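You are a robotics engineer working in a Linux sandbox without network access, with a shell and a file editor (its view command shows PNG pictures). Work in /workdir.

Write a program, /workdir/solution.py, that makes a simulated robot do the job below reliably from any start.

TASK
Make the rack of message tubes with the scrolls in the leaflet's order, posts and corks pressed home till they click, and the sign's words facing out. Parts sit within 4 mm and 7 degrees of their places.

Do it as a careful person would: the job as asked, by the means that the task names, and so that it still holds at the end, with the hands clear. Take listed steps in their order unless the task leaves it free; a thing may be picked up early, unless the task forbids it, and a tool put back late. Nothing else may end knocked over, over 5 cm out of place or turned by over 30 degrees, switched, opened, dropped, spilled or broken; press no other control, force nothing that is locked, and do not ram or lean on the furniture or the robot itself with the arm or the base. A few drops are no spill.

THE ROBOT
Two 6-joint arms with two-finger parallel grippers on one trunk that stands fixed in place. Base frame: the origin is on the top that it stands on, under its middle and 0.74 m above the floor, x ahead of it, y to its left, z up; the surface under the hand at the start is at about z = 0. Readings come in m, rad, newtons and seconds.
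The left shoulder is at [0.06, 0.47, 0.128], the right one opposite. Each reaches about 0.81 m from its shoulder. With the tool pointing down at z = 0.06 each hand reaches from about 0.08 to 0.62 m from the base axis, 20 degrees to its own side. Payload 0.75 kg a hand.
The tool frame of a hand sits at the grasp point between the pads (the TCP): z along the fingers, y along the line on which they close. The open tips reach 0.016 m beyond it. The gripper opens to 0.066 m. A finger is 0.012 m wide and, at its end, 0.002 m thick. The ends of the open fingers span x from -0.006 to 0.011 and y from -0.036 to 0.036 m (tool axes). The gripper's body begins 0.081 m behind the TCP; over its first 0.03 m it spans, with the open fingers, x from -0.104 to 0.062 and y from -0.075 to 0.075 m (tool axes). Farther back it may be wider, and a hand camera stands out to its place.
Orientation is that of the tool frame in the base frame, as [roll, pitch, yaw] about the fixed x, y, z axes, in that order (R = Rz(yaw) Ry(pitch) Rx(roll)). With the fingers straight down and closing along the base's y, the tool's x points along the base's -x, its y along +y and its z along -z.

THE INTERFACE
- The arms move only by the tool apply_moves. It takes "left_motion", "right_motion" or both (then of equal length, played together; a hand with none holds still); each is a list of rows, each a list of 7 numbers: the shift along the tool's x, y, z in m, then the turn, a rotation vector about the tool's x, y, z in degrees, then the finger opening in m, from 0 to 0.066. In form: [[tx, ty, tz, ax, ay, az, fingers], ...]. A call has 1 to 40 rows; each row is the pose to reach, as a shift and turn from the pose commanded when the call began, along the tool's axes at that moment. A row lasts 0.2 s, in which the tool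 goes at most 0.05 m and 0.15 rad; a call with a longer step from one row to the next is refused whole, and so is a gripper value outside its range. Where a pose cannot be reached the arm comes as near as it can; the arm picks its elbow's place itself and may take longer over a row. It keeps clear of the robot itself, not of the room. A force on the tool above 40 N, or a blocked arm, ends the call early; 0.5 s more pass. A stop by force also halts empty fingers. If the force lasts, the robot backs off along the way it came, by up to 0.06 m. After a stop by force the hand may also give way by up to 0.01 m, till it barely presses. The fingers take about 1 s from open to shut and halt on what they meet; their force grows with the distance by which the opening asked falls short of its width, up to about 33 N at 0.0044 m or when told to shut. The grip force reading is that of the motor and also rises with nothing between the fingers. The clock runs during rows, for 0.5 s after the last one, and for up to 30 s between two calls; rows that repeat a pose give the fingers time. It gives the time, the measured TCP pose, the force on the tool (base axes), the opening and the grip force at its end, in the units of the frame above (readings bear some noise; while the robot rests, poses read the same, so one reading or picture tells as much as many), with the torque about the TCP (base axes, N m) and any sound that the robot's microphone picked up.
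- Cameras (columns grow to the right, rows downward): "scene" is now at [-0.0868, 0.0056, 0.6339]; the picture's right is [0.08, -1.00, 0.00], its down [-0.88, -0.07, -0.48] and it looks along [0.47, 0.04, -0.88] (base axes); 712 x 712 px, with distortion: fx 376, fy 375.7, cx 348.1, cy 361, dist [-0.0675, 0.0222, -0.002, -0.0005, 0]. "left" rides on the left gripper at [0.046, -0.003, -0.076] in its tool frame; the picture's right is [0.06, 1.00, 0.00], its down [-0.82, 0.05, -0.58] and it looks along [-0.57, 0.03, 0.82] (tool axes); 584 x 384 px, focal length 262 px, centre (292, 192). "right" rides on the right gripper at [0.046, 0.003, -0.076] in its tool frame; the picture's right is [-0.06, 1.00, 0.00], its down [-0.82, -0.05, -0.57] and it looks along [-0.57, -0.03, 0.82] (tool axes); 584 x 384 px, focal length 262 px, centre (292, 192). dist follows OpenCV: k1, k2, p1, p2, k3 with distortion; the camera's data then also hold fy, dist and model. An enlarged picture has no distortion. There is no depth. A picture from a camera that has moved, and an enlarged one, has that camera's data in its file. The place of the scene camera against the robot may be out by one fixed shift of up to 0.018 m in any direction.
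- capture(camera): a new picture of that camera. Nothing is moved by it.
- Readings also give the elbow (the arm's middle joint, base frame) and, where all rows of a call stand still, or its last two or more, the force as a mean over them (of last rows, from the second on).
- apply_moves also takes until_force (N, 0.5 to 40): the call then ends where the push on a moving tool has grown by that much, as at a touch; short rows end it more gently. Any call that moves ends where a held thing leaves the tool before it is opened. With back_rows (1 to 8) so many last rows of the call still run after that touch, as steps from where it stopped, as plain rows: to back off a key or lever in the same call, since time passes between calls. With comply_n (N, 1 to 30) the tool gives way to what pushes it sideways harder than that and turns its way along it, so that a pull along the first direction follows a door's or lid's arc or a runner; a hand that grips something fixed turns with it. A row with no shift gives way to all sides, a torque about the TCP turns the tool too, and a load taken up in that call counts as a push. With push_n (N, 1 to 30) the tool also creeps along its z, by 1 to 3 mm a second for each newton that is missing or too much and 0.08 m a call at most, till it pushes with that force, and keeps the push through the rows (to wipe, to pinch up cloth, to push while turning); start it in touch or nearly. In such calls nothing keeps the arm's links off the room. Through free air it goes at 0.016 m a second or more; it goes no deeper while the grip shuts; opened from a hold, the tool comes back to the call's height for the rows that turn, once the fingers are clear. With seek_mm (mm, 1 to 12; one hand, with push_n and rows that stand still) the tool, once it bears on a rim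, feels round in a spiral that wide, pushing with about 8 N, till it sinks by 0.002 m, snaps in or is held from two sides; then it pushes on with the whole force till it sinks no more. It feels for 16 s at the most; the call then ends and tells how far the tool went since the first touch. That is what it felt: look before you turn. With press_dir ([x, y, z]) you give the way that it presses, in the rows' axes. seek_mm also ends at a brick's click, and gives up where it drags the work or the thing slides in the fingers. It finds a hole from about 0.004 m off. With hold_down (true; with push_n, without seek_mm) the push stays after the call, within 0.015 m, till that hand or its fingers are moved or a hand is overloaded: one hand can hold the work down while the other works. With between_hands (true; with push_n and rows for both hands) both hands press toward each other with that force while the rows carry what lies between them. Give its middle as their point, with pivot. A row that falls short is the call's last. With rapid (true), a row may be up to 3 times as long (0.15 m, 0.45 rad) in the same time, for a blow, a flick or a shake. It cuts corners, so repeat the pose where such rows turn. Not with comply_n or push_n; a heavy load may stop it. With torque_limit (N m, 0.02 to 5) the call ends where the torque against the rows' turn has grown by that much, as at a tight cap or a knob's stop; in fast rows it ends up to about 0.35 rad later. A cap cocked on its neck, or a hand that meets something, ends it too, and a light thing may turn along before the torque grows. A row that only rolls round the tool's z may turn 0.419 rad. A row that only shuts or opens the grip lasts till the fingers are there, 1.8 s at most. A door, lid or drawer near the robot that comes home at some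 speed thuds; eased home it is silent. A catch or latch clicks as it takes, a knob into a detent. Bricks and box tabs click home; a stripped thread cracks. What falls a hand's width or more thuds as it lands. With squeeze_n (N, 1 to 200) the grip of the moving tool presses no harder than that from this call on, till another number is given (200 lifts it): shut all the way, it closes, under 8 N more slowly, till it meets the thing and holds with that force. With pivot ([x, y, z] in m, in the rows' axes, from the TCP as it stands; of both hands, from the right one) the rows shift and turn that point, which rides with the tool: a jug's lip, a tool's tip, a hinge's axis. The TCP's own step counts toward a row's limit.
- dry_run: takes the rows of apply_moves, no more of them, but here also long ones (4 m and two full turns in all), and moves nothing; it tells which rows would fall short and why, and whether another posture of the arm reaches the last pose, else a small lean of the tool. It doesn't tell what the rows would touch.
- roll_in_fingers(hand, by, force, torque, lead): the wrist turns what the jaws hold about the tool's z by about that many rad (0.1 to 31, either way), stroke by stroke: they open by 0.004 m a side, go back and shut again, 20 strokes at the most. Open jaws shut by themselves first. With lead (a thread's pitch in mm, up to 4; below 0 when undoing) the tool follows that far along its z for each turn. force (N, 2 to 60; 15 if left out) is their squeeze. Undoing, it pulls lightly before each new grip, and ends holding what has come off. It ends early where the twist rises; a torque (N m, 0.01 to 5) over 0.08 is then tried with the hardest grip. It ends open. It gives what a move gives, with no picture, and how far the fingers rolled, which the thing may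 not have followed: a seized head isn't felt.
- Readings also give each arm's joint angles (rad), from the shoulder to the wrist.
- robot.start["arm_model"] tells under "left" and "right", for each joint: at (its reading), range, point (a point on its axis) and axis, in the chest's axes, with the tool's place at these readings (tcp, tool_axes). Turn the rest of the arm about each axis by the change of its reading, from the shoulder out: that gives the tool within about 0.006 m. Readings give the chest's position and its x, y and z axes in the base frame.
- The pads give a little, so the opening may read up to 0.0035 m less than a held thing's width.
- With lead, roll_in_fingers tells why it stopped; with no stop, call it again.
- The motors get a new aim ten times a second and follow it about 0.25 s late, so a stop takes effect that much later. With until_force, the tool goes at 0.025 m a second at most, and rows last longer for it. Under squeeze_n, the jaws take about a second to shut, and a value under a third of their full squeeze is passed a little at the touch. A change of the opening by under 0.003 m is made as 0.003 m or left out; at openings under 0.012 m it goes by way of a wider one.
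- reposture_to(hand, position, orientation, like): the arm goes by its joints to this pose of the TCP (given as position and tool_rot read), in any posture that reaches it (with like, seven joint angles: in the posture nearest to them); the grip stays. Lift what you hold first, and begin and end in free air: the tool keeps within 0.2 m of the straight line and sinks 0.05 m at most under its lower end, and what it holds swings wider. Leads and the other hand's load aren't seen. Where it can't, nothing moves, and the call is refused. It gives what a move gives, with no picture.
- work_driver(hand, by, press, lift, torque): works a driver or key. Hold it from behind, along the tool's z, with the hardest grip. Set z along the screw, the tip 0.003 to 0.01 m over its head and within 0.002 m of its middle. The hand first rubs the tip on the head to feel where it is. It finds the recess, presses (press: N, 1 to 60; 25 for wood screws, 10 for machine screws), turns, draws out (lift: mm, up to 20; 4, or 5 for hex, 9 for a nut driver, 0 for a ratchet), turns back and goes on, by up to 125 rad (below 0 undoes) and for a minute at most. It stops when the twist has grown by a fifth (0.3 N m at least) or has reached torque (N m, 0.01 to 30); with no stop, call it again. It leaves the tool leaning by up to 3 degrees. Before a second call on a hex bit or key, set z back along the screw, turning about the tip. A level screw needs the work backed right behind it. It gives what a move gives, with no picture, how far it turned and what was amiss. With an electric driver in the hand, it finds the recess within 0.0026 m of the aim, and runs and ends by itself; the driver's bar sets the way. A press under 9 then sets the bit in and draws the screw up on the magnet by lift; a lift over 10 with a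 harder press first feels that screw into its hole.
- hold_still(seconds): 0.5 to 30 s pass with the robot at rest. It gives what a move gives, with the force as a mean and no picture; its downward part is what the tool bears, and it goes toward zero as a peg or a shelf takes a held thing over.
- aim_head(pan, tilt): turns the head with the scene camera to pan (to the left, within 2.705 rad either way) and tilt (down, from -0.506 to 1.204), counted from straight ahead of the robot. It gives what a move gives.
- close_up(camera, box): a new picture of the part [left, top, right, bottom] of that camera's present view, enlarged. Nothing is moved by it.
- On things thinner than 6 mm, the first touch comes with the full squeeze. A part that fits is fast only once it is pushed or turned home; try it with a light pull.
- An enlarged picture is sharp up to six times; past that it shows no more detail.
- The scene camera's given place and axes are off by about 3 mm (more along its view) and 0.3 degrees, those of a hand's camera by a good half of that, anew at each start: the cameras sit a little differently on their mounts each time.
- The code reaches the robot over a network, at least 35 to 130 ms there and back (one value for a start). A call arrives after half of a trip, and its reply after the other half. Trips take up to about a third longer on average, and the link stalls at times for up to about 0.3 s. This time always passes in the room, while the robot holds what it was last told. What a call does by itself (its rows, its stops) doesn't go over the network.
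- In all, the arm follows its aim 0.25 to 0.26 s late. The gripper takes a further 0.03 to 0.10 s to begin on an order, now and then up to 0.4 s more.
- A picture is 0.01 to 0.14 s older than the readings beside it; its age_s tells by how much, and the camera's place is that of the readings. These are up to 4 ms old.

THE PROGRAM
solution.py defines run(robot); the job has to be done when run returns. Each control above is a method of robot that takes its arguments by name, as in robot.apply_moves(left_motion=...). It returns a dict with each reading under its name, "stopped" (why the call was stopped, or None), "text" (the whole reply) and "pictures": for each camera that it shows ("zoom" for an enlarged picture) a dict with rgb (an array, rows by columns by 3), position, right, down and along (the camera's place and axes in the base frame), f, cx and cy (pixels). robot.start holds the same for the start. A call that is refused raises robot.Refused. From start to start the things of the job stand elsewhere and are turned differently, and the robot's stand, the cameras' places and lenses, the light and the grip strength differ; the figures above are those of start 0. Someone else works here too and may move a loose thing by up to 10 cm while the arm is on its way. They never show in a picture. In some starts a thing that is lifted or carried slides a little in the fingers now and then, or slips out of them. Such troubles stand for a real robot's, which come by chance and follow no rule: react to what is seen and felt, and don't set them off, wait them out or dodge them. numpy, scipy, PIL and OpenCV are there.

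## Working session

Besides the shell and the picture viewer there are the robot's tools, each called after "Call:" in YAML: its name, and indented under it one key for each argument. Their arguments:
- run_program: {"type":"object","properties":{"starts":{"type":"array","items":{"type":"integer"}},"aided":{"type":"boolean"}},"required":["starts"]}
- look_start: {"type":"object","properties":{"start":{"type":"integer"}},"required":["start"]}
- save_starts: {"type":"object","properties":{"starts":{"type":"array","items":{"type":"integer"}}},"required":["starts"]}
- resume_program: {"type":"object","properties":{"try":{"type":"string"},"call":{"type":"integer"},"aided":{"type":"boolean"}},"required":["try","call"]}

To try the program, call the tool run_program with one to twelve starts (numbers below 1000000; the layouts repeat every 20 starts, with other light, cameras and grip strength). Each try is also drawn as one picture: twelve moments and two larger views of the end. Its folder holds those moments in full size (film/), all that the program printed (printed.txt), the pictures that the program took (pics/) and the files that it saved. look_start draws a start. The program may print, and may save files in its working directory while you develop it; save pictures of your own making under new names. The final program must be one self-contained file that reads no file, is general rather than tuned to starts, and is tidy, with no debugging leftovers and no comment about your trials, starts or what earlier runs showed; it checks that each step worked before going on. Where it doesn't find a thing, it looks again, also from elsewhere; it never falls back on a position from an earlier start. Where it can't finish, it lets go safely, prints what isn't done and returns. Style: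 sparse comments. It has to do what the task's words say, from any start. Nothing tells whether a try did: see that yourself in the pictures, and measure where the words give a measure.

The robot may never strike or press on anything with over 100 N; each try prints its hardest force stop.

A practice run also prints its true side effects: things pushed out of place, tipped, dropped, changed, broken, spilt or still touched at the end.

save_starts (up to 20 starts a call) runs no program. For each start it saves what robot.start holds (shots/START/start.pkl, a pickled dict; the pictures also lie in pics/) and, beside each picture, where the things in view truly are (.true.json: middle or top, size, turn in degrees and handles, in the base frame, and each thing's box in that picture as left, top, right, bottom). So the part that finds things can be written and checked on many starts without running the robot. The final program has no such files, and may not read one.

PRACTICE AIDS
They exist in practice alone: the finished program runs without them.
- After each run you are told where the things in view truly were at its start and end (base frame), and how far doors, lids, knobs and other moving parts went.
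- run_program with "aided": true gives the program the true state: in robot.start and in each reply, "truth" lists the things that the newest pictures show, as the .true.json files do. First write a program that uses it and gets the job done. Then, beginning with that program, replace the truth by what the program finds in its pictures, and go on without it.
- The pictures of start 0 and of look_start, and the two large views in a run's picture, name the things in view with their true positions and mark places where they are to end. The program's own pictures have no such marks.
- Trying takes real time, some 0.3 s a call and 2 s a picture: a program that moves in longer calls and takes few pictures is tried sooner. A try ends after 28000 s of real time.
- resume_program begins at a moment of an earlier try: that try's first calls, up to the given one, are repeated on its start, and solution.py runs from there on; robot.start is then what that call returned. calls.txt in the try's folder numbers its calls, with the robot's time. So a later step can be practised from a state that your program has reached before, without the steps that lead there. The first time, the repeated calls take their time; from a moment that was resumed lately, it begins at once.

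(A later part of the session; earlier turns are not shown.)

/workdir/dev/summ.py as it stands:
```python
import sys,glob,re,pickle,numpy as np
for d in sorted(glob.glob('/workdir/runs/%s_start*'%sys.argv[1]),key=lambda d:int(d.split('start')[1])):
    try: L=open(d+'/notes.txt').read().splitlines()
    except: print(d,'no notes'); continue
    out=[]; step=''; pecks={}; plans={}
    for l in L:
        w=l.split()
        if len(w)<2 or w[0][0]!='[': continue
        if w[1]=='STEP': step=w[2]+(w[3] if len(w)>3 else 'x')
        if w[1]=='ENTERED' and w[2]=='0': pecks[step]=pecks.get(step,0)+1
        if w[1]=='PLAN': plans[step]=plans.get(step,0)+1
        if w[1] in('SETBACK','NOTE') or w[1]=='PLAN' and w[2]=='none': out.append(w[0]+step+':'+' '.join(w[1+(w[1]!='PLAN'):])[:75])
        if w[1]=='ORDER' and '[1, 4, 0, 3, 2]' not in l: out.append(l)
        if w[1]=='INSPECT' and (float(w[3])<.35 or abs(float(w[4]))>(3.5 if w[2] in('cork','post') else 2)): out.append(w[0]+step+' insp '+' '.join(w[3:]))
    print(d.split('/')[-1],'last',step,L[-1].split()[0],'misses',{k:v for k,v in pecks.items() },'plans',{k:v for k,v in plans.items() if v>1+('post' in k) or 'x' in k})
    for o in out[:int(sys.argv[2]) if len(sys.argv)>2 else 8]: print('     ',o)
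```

```bash
cd /workdir && python3 dev/summ.py 024 8 | cut -c1-170; sed -n '/STEP 20/,$p' runs/024_start41/notes.txt | sed -E 's/ +/ /g' | cut -c1-130 | head -50
```

```text
024_start40 last 20sign [639] misses {} plans {'9tube': 2}
      [94]2post:the base is not where it was
      [560]18cork insp 0 2.42
024_start41 last 20sign [662] misses {'20sign': 2} plans {'1post': 3, '3x': 1}
024_start42 last 20sign [666] misses {'2post': 1} plans {'2post': 3, '19cork': 3}
024_start43 last 20sign [717] misses {} plans {'2post': 3, '8tube': 3, '15cork': 2}
      [272]8tube:no room for the left hand with the tube
      [302]9tube:no tube is to be seen
      [485]15cork:the cork is not where it was
024_start44 last 20sign [702] misses {'15cork': 2} plans {'2post': 6, '19cork': 2}
      [84]2post:PLAN none post
      [84]2post:PLAN none post
      [84]2post:PLAN none post
      [84]2post:PLAN none post
      [84]2post:the post can't be gripped as it is needed
      [351]10scroll insp 0 -1.29
024_start45 last 20sign [638] misses {} plans {'9tube': 2}
024_start46 last 20sign [652] misses {} plans {'2post': 3, '19cork': 2}
024_start47 last 20sign [646] misses {} plans {'2post': 3, '19cork': 2}
[604] STEP 20 sign 0
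[604] PLAN sign cost 33.2 right from [ -95. -239.7 25. ] up 1.0 pitch -12 goal cpu 0.0
[607] fit sign r7 [ 0.2 -0.1 -0.2 0.2 -0.2 -2.5] 0.96 
[610] sink 1 [-1.2 -0.7 -1.1 -5.3 5.3 -1.3] push -1.0 snap
[611] grip 0 3.9
[616] fit sign r4 [-0.3 -0. -0.2 -6.5 -0.6 0.3] 0.816 
[616] fit sign r12 [ -0. -0. 0.3 -10.2 0.2 -1.5] 0.807 
[616] fit base r5 [ 0.1 -0.1 -0. -0.4 -0.6 -0.3] 0.554 
[616] ENTER sign right tilt 15
[617] peck [ 0.5 -0.2 -0.2 0.1 0.3 -0.7] push -0.3
[618] peck [ 0.6 0.4 0. 0.3 -1.6 -1.5] push -0.7
[619] peck [ 1.3 -0.7 2.6 4.4 -2.3 -4.1] push 2.9
[620] sink 1 [ 0.6 0.2 2.1 7.6 -3.9 -1.6] push 4.8 snap
[621] peck [ 0.6 -0. 2.5 4.7 -6.1 1.7] push 3.4
[621] sink 0 [-0.2 0. 3.5 4.7 -6.1 3. ] push 3.4 snap
[622] peck [ 1.4 0.4 1.7 5.6 -5.1 -2.3] push 1.7
[623] sink 1 [ 0.9 0.1 2.2 5.6 -5.1 -1.8] push 3.1 snap
[624] peck [ 0.6 -0. 2.2 3.7 -5.3 -2.8] push 2.7
[625] sink 1 [ 0.3 0.3 2.5 3.7 -6.2 -2. ] push 4.4 snap
[625] ENTERED 0
[629] fit sign r4 [-0. -0.5 0.5 -4.6 -1.2 0.3] 0.793 
[629] fit sign r12 [ -0.2 -0.3 1.5 -40.1 0.9 -6.1] 0.81 
[629] fit base r5 [ 0. 0.2 0.1 -0.5 -0.4 -0.3] 0.562 
[629] ENTER sign right tilt 15
[630] peck [ 0.8 -0.3 0.6 2.8 -2.4 2.6] push 1.3
[631] peck [-1.2 1. 0.6 2.9 -2.4 -0.6] push 1.1
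[632] peck [ 1.1 0.5 1.6 6.7 -0.1 -3.1] push 1.2
[633] sink 1 [ 0.8 0.3 2.1 7.8 -1.9 -4.3] push 3.1 snap
[634] peck [ 2.4 -0. 2.2 6.9 -3. 0.2] push 1.7
[635] sink 1 [ 2.9 -0.6 3.2 7.1 -4.9 0. ] push 4.1 snap
[636] peck [-0.3 0.9 2.3 6.3 -7. -0.6] push 3.3
[636] sink 0 [-1.3 1.3 3.3 6.3 -7. -0.4] push 3.3 snap
[637] peck [ 1.6 0.2 1.7 5. -4.1 -0.1] push 1.4
[638] sink 1 [ 0.6 -0.7 2.3 5.9 -3. 1.5] push 3.1 snap
[638] ENTERED 0
[642] fit sign r4 [-0. -0.3 0.2 -1.9 0.6 0.5] 0.786 
[642] fit sign r12 [ -0.2 -0.2 1.6 -40.3 1.1 -6.1] 0.81 
[642] fit base r5 [-0.1 0. 0.2 -0.4 -0.5 -0.2] 0.537 
[642] ENTER sign right tilt 15
[643] peck [ 1.2 -0.4 -0.1 -2.1 -2.8 -1. ] push -0.7
[644] peck [-0.5 -0.1 -0.1 -1.2 -1.8 -4.4] push 0.4
[645] peck [ 1.5 0.7 2.7 3.2 -6.3 0.1] push 1.1
[647] sink 2 [ 2.3 1.7 2.2 5.4 -8. 1.9] push 5.0 snap
[648] peck [-0.6 1.2 1.7 3. -3.3 -2.8] push 1.1
[649] sink 1 [-2.1 1.8 2.7 5.1 -4.1 -0.3] push 3.2 snap
[650] peck [ 1.4 0.3 1.2 3. -3.3 1.2] push 0.5
[654] sink 4 [ 1.4 -0.5 -0.2 4.2 -6.2 0.3] push 3.2 snap
[654] ENTERED 1
[657] sink 2 [ 0.3 0.8 5.4 -0.5 6.8 -0.5] push 3.7 snap
[657] LETGO sign [1.3 0.5 1.1]
```

```bash
cd /workdir; ls; wc -l src/*.py; cat src/i_job.py
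```

```text
build.py
dev
mont.py
pics
runs
shots
solution.py
src
src_bak_019
src_bak_021
src_old
start0
tab.py
v
  120 src/a_geometry.py
  169 src/b_things.py
  218 src/c_view.py
  333 src/d_find.py
  267 src/e_arm.py
  173 src/f_plan.py
  220 src/g_site.py
  198 src/h_hands.py
  333 src/i_job.py
 2031 total
# ---------------------------------------------------------------- the steps

SCROLL_DEPTH, SIGN_LEAN = 0.042, 9 * DEG
# How much it matters that the hand is upright.
CARE = {'post': 5, 'plate': 3, 'tube': 2, 'scroll': 1, 'cork': 5, 'sign': 3}


def approach(site, kind, y):
    """The last pose in which such a part is held."""
    if kind == 'scroll':
        return lifted(site.place('tube', y), 0.085 - SCROLL_DEPTH)
    if kind == 'sign':
        return lifted(site.place('sign'), SLOT_DEPTH) @ frame(R=turn(1, -SIGN_LEAN))
    return site.place(kind, y)


def see_rack(site, views):
    base = site.base
    base.pose = levelled(base.pose, MAT_TOP)
    if (refit(base, views, site.things, weights([0.003, 0.003, 0.0004], [0.002, 0.002, 0.015]), 0.005) < 0.45
            and refit(base, views, site.things, weights([0.01, 0.01, 0.0004], [0.002, 0.002, 0.06]), 0.016) < 0.3):
        raise Setback('the base is not where it was')


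def see_tube(site, views, y):
    """The pose of the mouth of the tube in that pocket; tubes lean a little."""
    tube = site.mounted('tube', y)
    tube.pose = site.place('tube', y)
    pivot = tube.pose @ frame([0, 0, 0.027])
    refit(tube, views, site.things, prior_about(tube, pivot, [0.0008, 0.0008, 0.0006], [0.025, 0.025, 0.01]), 0.004)
    return tube.pose @ frame([0, 0, tube.length])


def offer(site, arm, pose, gap):
    """Holds the part over its place, and measures both it and the rack."""
    views = bring(site, arm, pose, gap, CARE[arm.held.kind], [site.base])
    see_rack(site, views)
    return views


def spiral(spread, looks, pecks):
    """For each look, the shifts at which to feel for an opening."""
    k = np.arange(looks * pecks)
    return (spread * np.sqrt(k) * [np.cos(2.4 * k), np.sin(2.4 * k)]).T.reshape(looks, pecks, 2)


def enter(arm, mouth, depth, shifts, run_up=1.0):
    """Pecks about the pose at which the held thing meets its opening, till it goes in by that depth."""
    foot = arm.held.seat
    mouth = alike(arm.held.kind, mouth, arm.held.pose)
    bias = np.zeros(6)
    # Pecks that stop short of the opening show where the joints come to rest.
    for gain in (0.7, 0.4) if run_up else ():
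        arm.peck(lifted(nudged(mouth, -bias), 0.004) @ inv(foot), run_up)
        bias += gain * offset(arm.held.pose, mouth) * [1, 1, 0, 0, 0, 1]
    for k, shift in enumerate(np.pad(shifts, ((0, 0), (0, 4)))):
        arm.peck(lifted(nudged(mouth, shift - bias), -0.003) @ inv(foot), run_up)
        short = arm.sink(lifted(mouth, -depth) @ inv(foot), foot[:3, 3], 3.0)
        if short < 0.0015:
            return True
        if short > depth + 0.005:
            break
        bias += 0.25 * (offset(arm.held.pose, mouth) - shift) * [1, 1, 0, 0, 0, 1]
    return False


def press(arm, about, track, forces, floor=0.0):
    """Pushes down ever harder, till the part clicks or the point that pushes has slipped under the floor."""
    for force in forces:
        if arm.robot.clicked or (arm.pose @ np.r_[about, 1])[2] < floor:
            break
        try:
            arm.bear(force, about, track)
        except Setback:
            if arm.lost:
                raise


def tamp(site, thing, y):
    """Presses on the part's top with shut fingers."""
    pokes = pokes_for(thing.kind)
    cost, tools = site.space(thing).rate(site.arms, thing, thing.pose, pokes, 8)
    if not np.isfinite(cost).any():
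        raise Setback('no room to press the %s' % thing.kind)
    a, h = np.unravel_index(cost.argmin(), cost.shape)
    arm, tool, tip = site.arms[a], tools[a, h], carry(pokes[h], thing.length * UP[None])[0]
    arm.opening = OPENING[thing.kind]
    come_over(site, arm, tool)
    arm.line(lifted(tool, 0.02))
    before = thing.at(z=thing.length)
    see_thing(site, arm, thing)
    tool = frame(thing.at(z=thing.length) - before) @ tool
    arm.grip(0.001)
    arm.peck(lifted(tool, 0.001))
    arm.sink(lifted(tool, -0.010), tip, 2.0)
    if abs(arm.error(tool, tip)[2]) < 0.008:
        press(arm, tip, arm.pose, (8, 13, 16, 19, 22, 26), site.place(thing.kind, y)[2, 3] + thing.length - 0.005)
    arm.relax()
    rise(site, arm)
    arm.grip(OPENING[thing.kind])


def snap_in(site, arm, mouth, shifts, forces):
    """Sets a post or cork on its opening and presses on it; false where it didn't find the opening."""
    site.robot.heard = ''
    try:
        if enter(arm, mouth, 0.006, shifts):
            press(arm, arm.held.seat[:3, 3], holding(arm, mouth), forces)
        elif not site.robot.clicked:
            return False
    except Setback:
        if not site.robot.clicked:
            raise
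    let_go(site, arm, site.base, mouth @ frame([0, 0, -0.007]))
    return True


def mount_post(site, arm, y):
    for shifts in spiral(0.0004, 7, 2):
        offer(site, arm, site.place('post', y), 0.028)
        if snap_in(site, arm, lifted(site.place('post', y), 0.010), shifts, (4, 9, 14, 17)):
            return
    raise Setback("the post didn't go over its stud")


def mount_plate(site, arm, y):
    for shifts in spiral(0.0003, 5, 5):
        offer(site, arm, site.place('plate'), 0.022)
        if enter(arm, lifted(site.place('plate'), 0.010), 0.009, shifts):
            return let_go(site, arm, site.base, site.place('plate'))
    raise Setback("the plate didn't go over the pins")


def mount_tube(site, arm, y):
    through = SEAT_HEIGHT['plate'] + 0.006 - TUBE_SEAT
    for shifts in spiral(0.0005, 5, 2):
        offer(site, arm, site.place('tube', y), through + 0.016)
        if enter(arm, lifted(site.place('tube', y), through), 0.006, shifts):
            arm.line(holding(arm, lifted(site.place('tube', y), POCKET_DEPTH + 0.008)), 0.008)
            return seat_tube(site, arm, y)
    raise Setback("the tube didn't go through the plate")


def seat_tube(site, arm, y):
    """Finds the pocket for a tube that is through the plate. It is not drawn back, as it might take the plate along."""
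    for shifts in spiral(0.0008, 4, 2):
        if enter(arm, lifted(site.place('tube', y), POCKET_DEPTH), POCKET_DEPTH - 0.001, shifts, run_up=0):
            break
        arm.relax()
        see_rack(site, see_hold(site, arm, site.base))
    arm.sink(lifted(arm.pose, -0.006), np.zeros(3), 2.0)
    let_go(site, arm, site.base, site.place('tube', y))


def mount_scroll(site, arm, y):
    for shifts in spiral(0.0007, 5, 2):
        mouth = see_tube(site, offer(site, arm, approach(site, 'scroll', y), SCROLL_DEPTH + 0.025), y)
        if enter(arm, mouth, 0.006, shifts):
            deep = holding(arm, mouth @ frame([0, 0, -SCROLL_DEPTH]))
            arm.line(deep, 0.008)
            if abs(arm.error(deep, np.zeros(3))[2]) < 0.006:
                return let_go(site, arm, site.base, site.place('scroll', y))
    raise Setback("the scroll didn't go into its tube")


def mount_cork(site, arm, y):
    for shifts in spiral(0.0004, 5, 3):
        mouth = see_tube(site, offer(site, arm, site.place('cork', y), 0.035), y)
        if snap_in(site, arm, mouth, shifts, (4, 7)):
            return
    raise Setback("the cork didn't go into its tube")


def mount_sign(site, arm, y):
    """The hand fits beside the plate only if it leans, so the sign goes in aslant and is then righted."""
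    for shifts in spiral(0.0003, 5, 4):
        offer(site, arm, approach(site, 'sign', y), 0.018)
        if enter(arm, approach(site, 'sign', y), 0.004, shifts, run_up=0.5):
            return seat_sign(site, arm)
    raise Setback("the sign didn't go into its slot")


def seat_sign(site, arm):
    """One end may have caught on the slot's rim; sliding the sign lengthwise lets it drop."""
    sign, place = arm.held, site.place('sign')
    for slide in (0, 0.0025, -0.0025, 0.004, -0.004):
        arm.line(holding(arm, place @ frame([0, slide, 0.001], turn(1, -0.5 * SIGN_LEAN))), 0.002)
        arm.sink(lifted(arm.pose, -0.006), sign.seat[:3, 3], 3.0)
        if sign.at()[2] < place[2, 3] + 0.0014:
            break
    let_go(site, arm, site.base, place)


MOUNT = {'post': mount_post, 'plate': mount_plate, 'tube': mount_tube, 'scroll': mount_scroll, 'cork': mount_cork,
         'sign': mount_sign}


def inspect(site, part, y):
    """Whether the part is to be seen at its place, and by how much it stands proud there."""
    views = site.watch(part, site.base)
    see_rack(site, views)
    part.pose = place = site.place(part.kind, y)

    def colour(kind, *axes):
        return views[-1].sample(likeness(views[-1], kind), views[-1].project(carry(place, lattice(*axes))))

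    if part.kind == 'sign':
        face = colour('sign', [-0.0025], [-0.036, 0.036], np.arange(-0.01, 0.045, 0.0005)).reshape(2, -1).sum(1) * 0.0005
        proud = max(0, face.mean() - (part.length - SLOT_DEPTH + 0.001))
        part.pose = lifted(place, proud)
        return face.min() > 0.012, proud
    play = 0.003 if part.kind == 'scroll' else 0.001
    prior = prior_about(part, place, [play, play, 0.005], [0.05, 0.05, 0.01])
    there = refit(part, views, site.things, prior, 0.008) > enough(part, 0.44)
    if part.kind == 'cork' and views[-1].sees(part.at(z=part.length)):
        there = colour('wood', *[[-0.005, 0, 0.005]] * 2, [part.length + 0.002]).mean() > 0.25
    return there, part.at()[2] - place[2, 3]


def install(site, kind, y, hue=None):
    """Mounts a part, and works on it till it is seen to be seated or heard to click."""
    for round_ in range(4):
        if not site.mounted(kind, y):
            MOUNT[kind](site, fetch(site, kind, hue, approach(site, kind, y), CARE[kind]), y)
        part, snaps = site.mounted(kind, y), kind in ('post', 'cork')
        if snaps and site.robot.clicked:
            break
        there, proud = inspect(site, part, y)
        if not there:
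            withdraw(site)
            there, proud = inspect(site, part, y)
        if not there:
            site.forget(part)
            raise Setback('the %s has left its place' % kind)
        if proud > (0.007 if snaps else 0.004):
            part.rest_on(None, part.pose)
            _, found, arm, hold, _ = plan(site, [part], site.place(kind, y))
            if kind == 'tube' and found:
                pick(site, arm, part, hold)
                seat_tube(site, arm, y)
        elif not snaps:
            break
        elif round_ < 3:
            tamp(site, part, y)
        elif abs(proud) < 0.0015:
            print('no click was heard, but the %s looks seated' % kind)
            break
    else:
        raise Setback("the %s isn't seated" % kind)
    part.pose = site.place(kind, y)
    if kind in ('post', 'plate'):
        site.base.riders.append(part)


def clear_behind(site):
    """Brings forward the parts that the finished rack would put out of reach."""
    if site.attempt > 3:
        return
    for arm in site.arms:
        if arm.held:
            move(site, [arm.held], None) or set_aside(site, arm)
    for thing in site.loose('tube') + site.loose('cork'):
        others = site.loose('tube') + site.loose('cork')
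        if site.space(*others, ahead=True).rate(site.arms, thing, thing.pose, holds_for(thing.kind))[0].min() > 3:
            move(site, [thing], None)


def withdraw(site):
    """Takes the hands out of the work, with what they still hold."""
    for arm in site.arms:
        if not arm.parked:
            arm.relax(6)
            if arm.lost:
                site.forget(arm.held)
                arm.held = None
            if not arm.held and arm.opening < arm.width:
                arm.grip(min(WIDE_OPEN, arm.width + 0.008))
            rise(site, arm)
            site.park(arm)
            arm.reset()


def persist(site, action, *arguments):
    """Tries the action till it works, looking at everything anew after each setback."""
    site.mishaps = []
    for site.attempt in range(6):
        try:
            if site.attempt:
                withdraw(site)
                site.survey()
            return action(site, *arguments)
        except (Setback, ValueError) as why:
            print('setback:', why)
            site.mishaps += [arm.pose for arm in site.arms if not arm.parked]
    raise Trouble('too many setbacks')


def steps(site):
    yield Site.survey,
    yield from ((install, 'post', y) for y in STUDS)
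    yield clear_behind,
    yield install, 'plate', 0.0
    yield from ((install, 'tube', y) for y in POCKETS[::-1])
    yield from ((install, 'scroll', y, hue) for y, hue in zip(POCKETS, site.hues))
    yield from ((install, 'cork', y) for y in POCKETS)
    yield install, 'sign', 0.0


def retire(site):
    """Leaves the hands empty and clear of the work."""
    for _ in range(3):
        try:
            withdraw(site)
            for arm in site.arms:
                if arm.held:
                    set_aside(site, arm)
                    site.park(arm)
            return
        except Setback as why:
            print('setback:', why)


def run(robot):
    site, to_mount = Site(robot), dict(PARTS)
    try:
        site.orient()
        for action, *arguments in steps(site):
            persist(site, action, *arguments)
            if action is install:
                to_mount[arguments[0]] -= 1
    except (Trouble, Setback) as why:
        print('not done: %s; still to mount: %s' % (why, ', '.join('%d x %s' % (n, k) for k, n in to_mount.items() if n)))
    retire(site)
```

```bash
cd /workdir; cat src/h_hands.py src/e_arm.py
```

```text
# ---------------------------------------------------------------- handling

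SQUEEZE = {'post': 200, 'tube': 22, 'cork': 200, 'scroll': 10, 'plate': 200, 'sign': 22}


def rise(site, arm):
    """Lifts the hand straight up till it clears the parts."""
    hover = site.space(arm.held).hover(arm.pose, lowest(arm.held) if arm.held else 1.0)
    steps = lifted(arm.pose, np.linspace(0.01, hover[2, 3] - arm.pose[2, 3], 12))
    within = arm.joints_for(steps)[:, 2] > 0.4
    arm.line(steps[max(within.sum() - 1, 0)])


def come_over(site, arm, tool):
    low = lowest(arm.held, tool @ arm.held.seat) if arm.held else 1.0
    joints = arm.joints_for(site.space(arm.held).hover(tool, low))
    site.travel(arm, joints + lead(joints, -0.5 * SHOULDER))


def tool_for(site, arm, thing, pose, hold, care=1.0):
    cost, tools = site.space(thing).rate([arm], thing, pose, hold[None], care)
    if not np.isfinite(cost).all():
        raise NoRoom('no room for the %s hand with the %s' % (arm.side, thing.kind))
    return tools[0, 0]


def alike(kind, pose, near):
    """Of the poses that look like this one, the one turned most like the near one."""
    R = near[:3, :3].T @ pose[:3, :3]
    spin = np.arctan2(R[0, 1] - R[1, 0], R[0, 0] + R[1, 1])
    return pose @ frame(R=turn(2, spin if kind in ROUND else np.pi * round(spin / np.pi)))


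def see_hold(site, arm, *also):
    """Measures how the thing sits in the fingers, as it may have slid; gives the views."""
    thing = arm.held
    views = site.watch(thing, *also)
    open_views = [views[0].unmasked()] + views[1:]
    pads = arm.pose @ frame([PAD_X, 0, GRIP_POINT[thing.kind][1]])
    best = refit(thing, open_views, [], prior_about(thing, pads, [0.001, 0.0015, 0.001], [0.01, 0.015, 0.01]), 0.004)
    firm = pose = thing.pose

    def slide(fitting):
        return fitting(thing, open_views, [], prior_about(thing, pads, [0.005, 0.001, 0.005], [0.015, 0.15, 0.015]), 0.012)

    for pitch in (0, -0.4, 0.4, -0.8, 0.8):
        thing.pose = pads @ frame(R=turn(1, pitch)) @ inv(pads) @ firm
        slid = slide(refit)
        if slid > best + (0.1 if pitch else 0.06):
            best, pose = slid, thing.pose
        if best > enough(thing, 0.55):
            break
    thing.pose = pose
    if thing.kind in UNLIKE_ENDS and slide(refit_ends) and thing.pose[:3, 2] @ pose[:3, 2] < 0:
        raise NoRoom('the %s is held the wrong way round' % thing.kind)
    thing.pose = pose
    return views


def see_thing(site, arm, thing):
    """A close look at a thing that is to be gripped; it may turn out to rest in another way."""
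    views = site.watch(thing) if thing.kind in ROUND and not thing.bearer else [arm.look(site.things)]
    if thing.bearer:
        prior = prior_about(thing, thing.pose, [0.002, 0.002, 0.001], [0.06, 0.06, 0.01])
        borne_out = refit(thing, views, site.things, prior, 0.007)
    else:
        borne_out = refit_ends(thing, views[:1], site.things, rest_prior(thing), 0.007)
    if len(views) > 1 and borne_out < enough(thing, 0.6):
        others = [t for t in site.things + site.stands if t is not thing]
        for rival in find(views, thing.kind, 1, thing.middle[:2] + [[-0.025], [0.025]], others, thing.hue):
            if rival.edge > max(enough(thing, 0.5), support(thing, views, others) + 0.08):
                thing.pose, borne_out = rival.pose, rival.edge
    if borne_out < enough(thing, 0.5 if thing.doubtful else 0.4):
        if thing.bearer is not site.base:
            site.forget(thing)
        raise Setback('the %s is not where it was' % thing.kind)
    thing.doubtful = False


def pick(site, arm, thing, hold):
    """Takes hold of the thing, unless a close look calls for another plan."""
    about = np.array([PAD_X, 0, GRIP_POINT[thing.kind][1]])
    tool = tool_for(site, arm, thing, thing.pose, hold)
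    top, expected = carry(thing.pose, thing.corners())[:, 2].max(), thing.pose
    arm.opening = OPENING[thing.kind]
    come_over(site, arm, tool)
    arm.line(lifted(tool, top + 0.035 - tool[2, 3]))
    see_thing(site, arm, thing)
    if expected[:3, 2] @ thing.pose[:3, 2] < 0.9 or norm(expected[:3, 3] - thing.at()) > 0.015:
        raise NoRoom('the %s lies otherwise than it seemed' % thing.kind)
    tool = tool_for(site, arm, thing, thing.pose, hold)
    arm.line(lifted(tool, top + 0.024 - tool[2, 3]))
    arm.line(lifted(tool, 0.002), 0.008)
    if arm.sink(tool, about) > 0.003:
        raise Setback('the fingers met something above the %s' % thing.kind)
    arm.grip(0, squeeze_n=SQUEEZE[thing.kind])
    if not -0.0045 < arm.width - 2 * thing.radius < 0.002:
        raise Setback('the fingers missed the %s' % thing.kind)
    arm.held = thing
    thing.rest_on(arm, tool @ hold)
    up_to_pads = frame(UP * carry(inv(hold), about[None])[0])
    grip = thing.seat @ up_to_pads
    pitch = Rotation.from_matrix(grip[:3, :3] @ hold[:3, :3].T).as_rotvec()[1]
    thing.seat = frame(grip[:3, 3] * [1, 0, 1], turn(1, pitch) @ hold[:3, :3]) @ inv(up_to_pads)


def bring(site, arm, pose, gap, care=1.0, also=()):
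    """Carries the held thing to the gap above the pose; gives two views of it there."""
    thing = arm.held
    tool = tool_for(site, arm, thing, pose, thing.seat, care)
    if norm(arm.error(tool, thing.seat[:3, 3]) * [1, 1, 0, 0.05, 0.05, 0.05]) > 0.012:
        if lowest(thing) < site.space(thing).clear - 0.01:
            rise(site, arm)
        come_over(site, arm, tool)
    elif lowest(thing) < lowest(thing, pose) + gap - 0.008:
        arm.line(lifted(arm.pose, lowest(thing, pose) + gap - lowest(thing)))
    arm.line(lifted(tool, gap))
    return see_hold(site, arm, *also)


def holding(arm, pose):
    """The tool pose, near the present one, that has the held thing at the pose."""
    return alike(arm.held.kind, pose, arm.held.pose) @ inv(arm.held.seat)


def let_go(site, arm, bearer, pose):
    thing, arm.held = arm.held, None
    thing.rest_on(bearer, pose)
    arm.relax()
    arm.grip(OPENING[thing.kind])
    rise(site, arm)


def put_down(site, arm, pose):
    thing = arm.held
    bring(site, arm, pose, 0.022)
    tool, about = holding(arm, pose), thing.seat[:3, 3]
    arm.line(lifted(tool, 0.003), 0.008)
    arm.sink(lifted(tool, -0.004), about, 2.0)
    let_go(site, arm, None, frame([*(thing.at()[:2] - pose[:2, 3]), 0]) @ pose)


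def move(site, things, goal, care=1.0, regrip=False):
    """Gets one of the things into a hand that can take it to the goal, putting it down on the way where needed.

    With no goal it is stood at a free spot. Gives the hand, or None where there is no way.
    """
    for _ in range(8):
        _, thing, arm, hold, pose = plan(site, things, goal, care, regrip and things[0].bearer in site.arms)
        if thing is None:
            return None
        try:
            if not arm.held:
                pick(site, arm, thing, hold)
                rise(site, arm)
            things, regrip = [thing], False
            if pose is not goal:
                put_down(site, arm, pose)
            if pose is goal or goal is None and thing.standing:
                return arm
        except NoRoom:
            rise(site, arm)
    return None


def fetch(site, kind, hue, goal, care):
    """Gets such a part into a hand, after taking away its neighbours if they hem it in."""
    for _ in range(4):
        things = ([arm.held for arm in site.arms if arm.held]
                  or [t for t in site.loose(kind, hue) if norm(t.middle[:2] - goal[:2, 3]) < 0.025] or site.loose(kind, hue))
        if not things:
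            raise Setback('no %s is to be seen' % kind)
        arm = things[0].kind == kind and move(site, things, goal, care, site.attempt > 1)
        if arm:
            return arm
        busy = [arm for arm in site.arms if arm.held]
        if busy:
            set_aside(site, busy[0])
        elif not things[0].bearer:
            if kind == 'scroll':
                things[0].pose = things[0].pose @ FLIPS[kind]
            near = [t for t in site.things if t.kind in ROUND and not t.bearer and t is not things[0]]
            near = sorted((norm(t.middle - things[0].middle), i, t) for i, t in enumerate(near))
            any(move(site, [t], None) for distance, _, t in near if distance < 0.1)
    raise Setback("the %s can't be gripped as it is needed" % kind)


def set_aside(site, arm):
    """Puts what the hand holds on a free spot, turned as it is."""
    thing = arm.held
    for spot, _ in site.space(thing).spots(12):
        try:
            return put_down(site, arm, frame(spot - [*thing.middle[:2], lowest(thing)]) @ thing.pose)
        except NoRoom:
            continue
    raise Setback('there is no place to put the %s down' % thing.kind)


# ---------------------------------------------------------------- the arms

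UPPER_ARM, FOREARM, HAND, CRANK = 0.30594, 0.300, 0.1998, 0.1974
JOINT_LOW = np.array([-2.9, -1.7, 0.55, -1.35, 0.25, -2.9])
JOINT_HIGH = np.array([2.9, 1.15, 2.95, 1.35, 2.1, 2.9])
JOINT_STIFFNESS = np.array([43, 265, 227, 10, 37, 10.4])
# By how much a joint trails its aim: from friction, and for each metre of the hand's lever.
JOINT_FRICTION = np.array([3.7, 9.5, 6.1, 2.5, 4.9, 5.6]) * 1e-3
JOINT_SAG = np.array([0, 47, 22, 140, 48, 0]) * 1e-3
SHOULDER = np.eye(6)[1]
RUN_UP = np.array([7, 0, 0, 12, 0, 12]) * 1e-3
FINGER_TIP, WIDE_OPEN = 0.016, 0.066
GRIPPER_BODY = np.vstack([
    lattice(np.linspace(-0.032, 0.032, 5), np.linspace(-0.075, 0.075, 11), [-0.078]),
    lattice([-0.032, 0.032], np.linspace(-0.075, 0.075, 7), [-0.105]),
    lattice([0.046, 0.062], [-0.015, 0, 0.015], [-0.078, -0.100]),
    lattice(np.linspace(-0.104, -0.050, 4), [-0.024, 0, 0.024], [-0.088]),
    lattice([-0.115], [-0.024, 0, 0.024], [-0.110, -0.135]),
    lattice([-0.04, 0, 0.04], [-0.04, 0, 0.04], [-0.14, -0.18, -0.22])])
# Spread of the errors in the joint readings, the shoulder's place, and the camera's place and turn.
CALIBRATION_PRIOR = weights([0.015] * 3, [0.05] * 3, [0.008] * 3, [0.002] * 3, [0.005] * 3)
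VIEW_NOISE = inv(weights([0.0002] * 3, [0.0007] * 3))


def forward(q):
    waist = turn(2, q[..., 0])
    R = waist @ turn(1, q[..., 1] + q[..., 2])
    wrist = (waist @ turn(1, q[..., 1] + CRANK))[..., 2] * UPPER_ARM + R[..., 2] * FOREARM
    R = R @ turn(2, q[..., 3]) @ turn(1, q[..., 4]) @ turn(2, q[..., 5])
    return frame(wrist + R[..., 2] * HAND, R)


def inverse(T):
    w = T[..., :3, 3] - T[..., :3, 2] * HAND
    waist, out = np.arctan2(w[..., 1], w[..., 0]), norm(w[..., :2], axis=-1)
    bend = np.arccos(np.clip(((w ** 2).sum(-1) - UPPER_ARM ** 2 - FOREARM ** 2) / (2 * UPPER_ARM * FOREARM), -1, 1))
    upper = np.arctan2(out, w[..., 2]) - np.arctan2(FOREARM * np.sin(bend), UPPER_ARM + FOREARM * np.cos(bend))
    R = np.swapaxes(turn(2, waist) @ turn(1, upper + bend), -1, -2) @ T[..., :3, :3]
    return np.stack([waist, upper - CRANK, bend + CRANK, np.arctan2(R[..., 1, 2], R[..., 0, 2]),
                     np.arccos(np.clip(R[..., 2, 2], -1, 1)), np.arctan2(R[..., 2, 1], -R[..., 2, 0])], -1)


def jacobian(q, about):
    return offset(forward(q + np.eye(6) * 1e-5) @ frame(about), forward(q) @ frame(about)).T / 1e-5


def lead(q, ways):
    """How far the aim runs ahead of joints that move the given ways (-1 to 1)."""
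    sag = -JOINT_SAG * jacobian(q, [0, 0, -0.12])[2]
    return ways * (JOINT_FRICTION + 0.4 * abs(sag)) - sag


def pointing(azimuth, tilt=0.0, roll=0.0):
    return turn(2, azimuth) @ turn(1, np.pi - tilt) @ turn(2, roll)


def finger_points(opening, side):
    points = []
    for back in (0, 0.004, 0.009, 0.015, 0.022, 0.030, 0.040, 0.052, 0.066, 0.078):
        k = min(back / 0.066, 1)
        xs = np.linspace(-0.004 - 0.025 * k, 0.010 + 0.018 * k, 3 + int(3 * k))
        points.append(lattice(xs, side * (opening / 2 + np.array([0, 0.002 + 0.024 * k])), [FINGER_TIP - back]))
    return np.vstack(points)


def gripper_points(opening):
    """Points on the gripper's skin, and the room that each should keep."""
    points = np.vstack([finger_points(opening, -1), finger_points(opening, 1), GRIPPER_BODY])
    return points, np.clip((FINGER_TIP - points[:, 2]) * 0.06, 0, 0.012)


class Link:
    """The robot's controls; keeps what the microphone picks up."""

    def __init__(self, robot):
        self.robot, self.start, self.heard = robot, robot.start, ''

    def __call__(self, control, **arguments):
        try:
            reply = getattr(self.robot, control)(**arguments)
        except self.robot.Refused as why:
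            raise Setback(str(why))
        self.heard += str(reply.get('heard') or '')
        return reply

    @property
    def clicked(self):
        return 'snap' in self.heard


class Arm:
    def __init__(self, robot, side):
        self.robot, self.side, self.sign = robot, side, 1 if side == 'left' else -1
        self.stand = frame([0.06, 0.47 * self.sign, 0.128])
        self.origin = np.eye(4)
        self.errors, self.covariance, self.views = np.zeros(15), inv(CALIBRATION_PRIOR), []
        self.opening, self.held = WIDE_OPEN, None
        self.read(robot.start)
        self.aim = self.joints
        self.mount = inv(self.stand @ forward(self.joints)) @ stated_pose(robot.start['pictures'][side])
        self.rest = inverse(frame([0.19, -0.02 * self.sign, 0.172], pointing(0)))

    def read(self, reply):
        R = Rotation.from_euler('xyz', reply[self.side + '_tool_rot']).as_matrix()
        self.joints = inverse(inv(self.stand) @ frame(reply[self.side + '_position'], R))
        self.width = reply[self.side + '_gripper_width']

    def tool(self, q, errors=None):
        errors = self.errors if errors is None else errors
        return frame(errors[6:9]) @ self.origin @ self.stand @ forward(q + errors[:6])

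    def camera(self, q, errors):
        return self.tool(q, errors) @ frame(errors[9:12]) @ self.mount @ frame(R=rot(errors[12:]))

    def joints_for(self, T):
        return inverse(inv(frame(self.errors[6:9]) @ self.origin @ self.stand) @ T) - self.errors[:6]

    @property
    def pose(self):
        return self.tool(self.joints)

    @property
    def shoulder(self):
        return (self.origin @ self.stand)[:3, 3] + self.errors[6:9]

    @property
    def lost(self):
        """Whether the fingers have shut on nothing where they held a thing."""
        return self.held is not None and self.width < 1.1 * self.held.radius

    @property
    def parked(self):
        return self.aim is self.rest

    def off_wall(self, q):
        """Whether the elbow keeps off the wall at the table's right end."""
        return self.shoulder[1] + 0.3 * np.sin(q[..., 0]) * np.sin(q[..., 1]) > 0.062 - TABLE_END

    def reaches(self, q):
        return ((q > JOINT_LOW) & (q < JOINT_HIGH)).all(-1) & self.off_wall(q)

    def reset(self):
        """Goes to the resting pose, after which the commanded pose is known."""
        T = self.stand @ forward(self.rest)
        self.read(self.robot('reposture_to', hand=self.side, position=T[:3, 3].tolist(),
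                             orientation=Rotation.from_matrix(T[:3, :3]).as_euler('xyz').tolist()))
        self.aim = self.rest

    def play(self, aims, **options):
        """One row for each set of joints."""
        for first in range(0, len(aims), 40):
            chunk = np.array(aims[first:first + 40])
            steps = offset(inv(forward(self.aim)) @ forward(chunk), np.eye(4))
            rows = np.c_[steps[:, :3], steps[:, 3:] / DEG, np.full(len(chunk), self.opening)]
            reply = self.robot('apply_moves', **{self.side + '_motion': rows.tolist()}, **options)
            self.read(reply)
            self.aim = self.joints if reply['stopped'] else chunk[-1]
            if reply['stopped']:
                raise Setback(reply['stopped'])

    def sweep(self, vias, step=0.035):
        """Moves the aim through the sets of joints, in rows no longer than the step."""
        aims, last = [], self.aim
        for q in vias:
            poses = forward(np.linspace(last, q, 9))
            travel = offset(poses[1:], poses[:-1])
            n = 8 * max(norm(travel[:, :3], axis=1).max() / step, norm(travel[:, 3:], axis=1).max() / 0.13)
            aims += list(np.linspace(last, q, int(n) + 2)[1:])
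            last = q
        self.play(aims)

    def follow(self, path, step):
        """Takes the joints along the path, with the aim leading each by its slack."""
        aims, ways = [], np.zeros(6)
        for a, b in zip(path, path[1:]):
            before, ways = ways, np.clip(ways + (b - a) / 0.004, -1, 1)
            aims += [a + lead(a, ways)] * (not aims or bool(abs(ways - before).max() > 0.7)) + [b + lead(b, ways)]
        self.sweep(aims, step)

    def line(self, goal, step=0.012):
        change = offset(goal, self.pose)
        n = int(max(norm(change[:3]) / step, norm(change[3:]) / 0.08)) + 1
        path = self.joints_for(nudged(self.pose, np.outer(np.arange(n + 1) / n, change)))
        if abs(np.diff(path, axis=0)).max() > 0.5:
            raise NoRoom('the %s arm has no straight way there' % self.side)
        self.follow(path, 2 * step)

    def peck(self, goal, run_up=1.0):
        """Rises and comes down on the goal. Joints stick in small steps, so the idle ones take a run-up."""
        top, half, near, end = self.joints_for(lifted(goal, np.array([0.011, 0.007, 0.0035, 0])))
        start = top - np.where(end < top, -1, 1) * RUN_UP * run_up
        up = self.joints_for(lifted(self.pose, max(0.001, goal[2, 3] + 0.010 - self.pose[2, 3])))
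        self.follow([self.joints, up, start, half, half, near, end], 0.03)

    def error(self, goal, about):
        return offset(goal @ frame(about), self.pose @ frame(about))

    def motion(self, about):
        """How a point of the tool shifts and turns with each joint."""
        return np.kron(np.eye(2), self.origin[:3, :3]) @ jacobian(self.joints + self.errors[:6], about)

    @property
    def push(self):
        """The downward force that the shoulder has beyond its friction."""
        beyond = (self.aim - self.joints - lead(self.joints, 1))[1]
        return beyond * JOINT_STIFFNESS[1] / norm(forward(self.joints)[:2, 3])

    def sink(self, goal, about, force=4.0):
        """Lowers the tool by the shoulder; gives how far above the goal it was held up."""
        for _ in range(25):
            left = -self.error(goal, about)[2]
            if left < 0.0006 or self.push > force:
                break
            slack = max(0, (self.joints + lead(self.joints, 0.8) - self.aim)[1])
            self.play([self.aim + SHOULDER * (slack - min(0.8 * left + 0.0002, 0.004) / self.motion(about)[2, 1])])
        return left

    def bear(self, force, about, track):
        """Has a point of the tool push down with that force, on the upright through the track pose."""
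        q = self.joints_for(lifted(track, -self.error(track, about)[2]))
        self.sweep([q + lead(q, SHOULDER) - force * self.motion(about)[2] / JOINT_STIFFNESS], 0.008)

    def relax(self, rows=1):
        """Stops pushing."""
        self.play([self.joints + lead(self.joints, 0.3 * SHOULDER)] * rows)

    def grip(self, opening, **options):
        self.opening = opening
        self.play([self.aim], **options)

    def mask(self, view, body=False):
        parts = [finger_points(self.width + 0.002, side) for side in (-1, 1)] + [GRIPPER_BODY] * body
        clear = np.ones_like(view.free)
        for points in parts:
            view.blot(clear, carry(self.pose, points))
        view.free = view.free * cv2.erode(clear, np.ones((7, 7)))

    def look(self, things, wide=False):
        """A picture by the hand's camera; where it shows the mat well, it also refines the calibration."""
        picture = self.robot('capture', camera=self.side)['pictures'][self.side]
        q = self.joints = inverse(inv(self.stand) @ stated_pose(picture) @ inv(self.mount))
        view = View(picture, self.camera(q, self.errors))
        self.mask(view)
        J = np.stack([offset(self.camera(q, self.errors + e * 1e-5), view.pose) for e in np.eye(15)], 1) / 1e-5
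        spread = J @ self.covariance @ J.T + 9 * VIEW_NOISE
        if np.trace(spread[3:, 3:]) > 0.012 ** 2:
            view.match_mat(spread, things)
            wide = True
        info = view.locate(spread + wide * inv(weights([0.004] * 3, [0.008] * 3)), things, (12, 6, 3) * wide)
        view.located = info is not None
        if view.located:
            self.views.append((q, view.pose, np.linalg.cholesky(inv(inv(info + np.eye(6)) + VIEW_NOISE))))
            self.calibrate()
        view.pose = self.camera(q, self.errors)
        return view

    def calibrate(self):
        q, seen, root = (np.array(a) for a in zip(*self.views))

        def misfit(errors):
            return np.einsum('ni,nij->nj', offset(self.camera(q, errors), seen), root).ravel()

        for scale in (300.0, 20.0, 4.0):
            self.errors, info = solve(misfit, CALIBRATION_PRIOR / scale ** 2, scale, self.errors, 2)
        self.covariance = inv(info * scale ** 2 + CALIBRATION_PRIOR)
```

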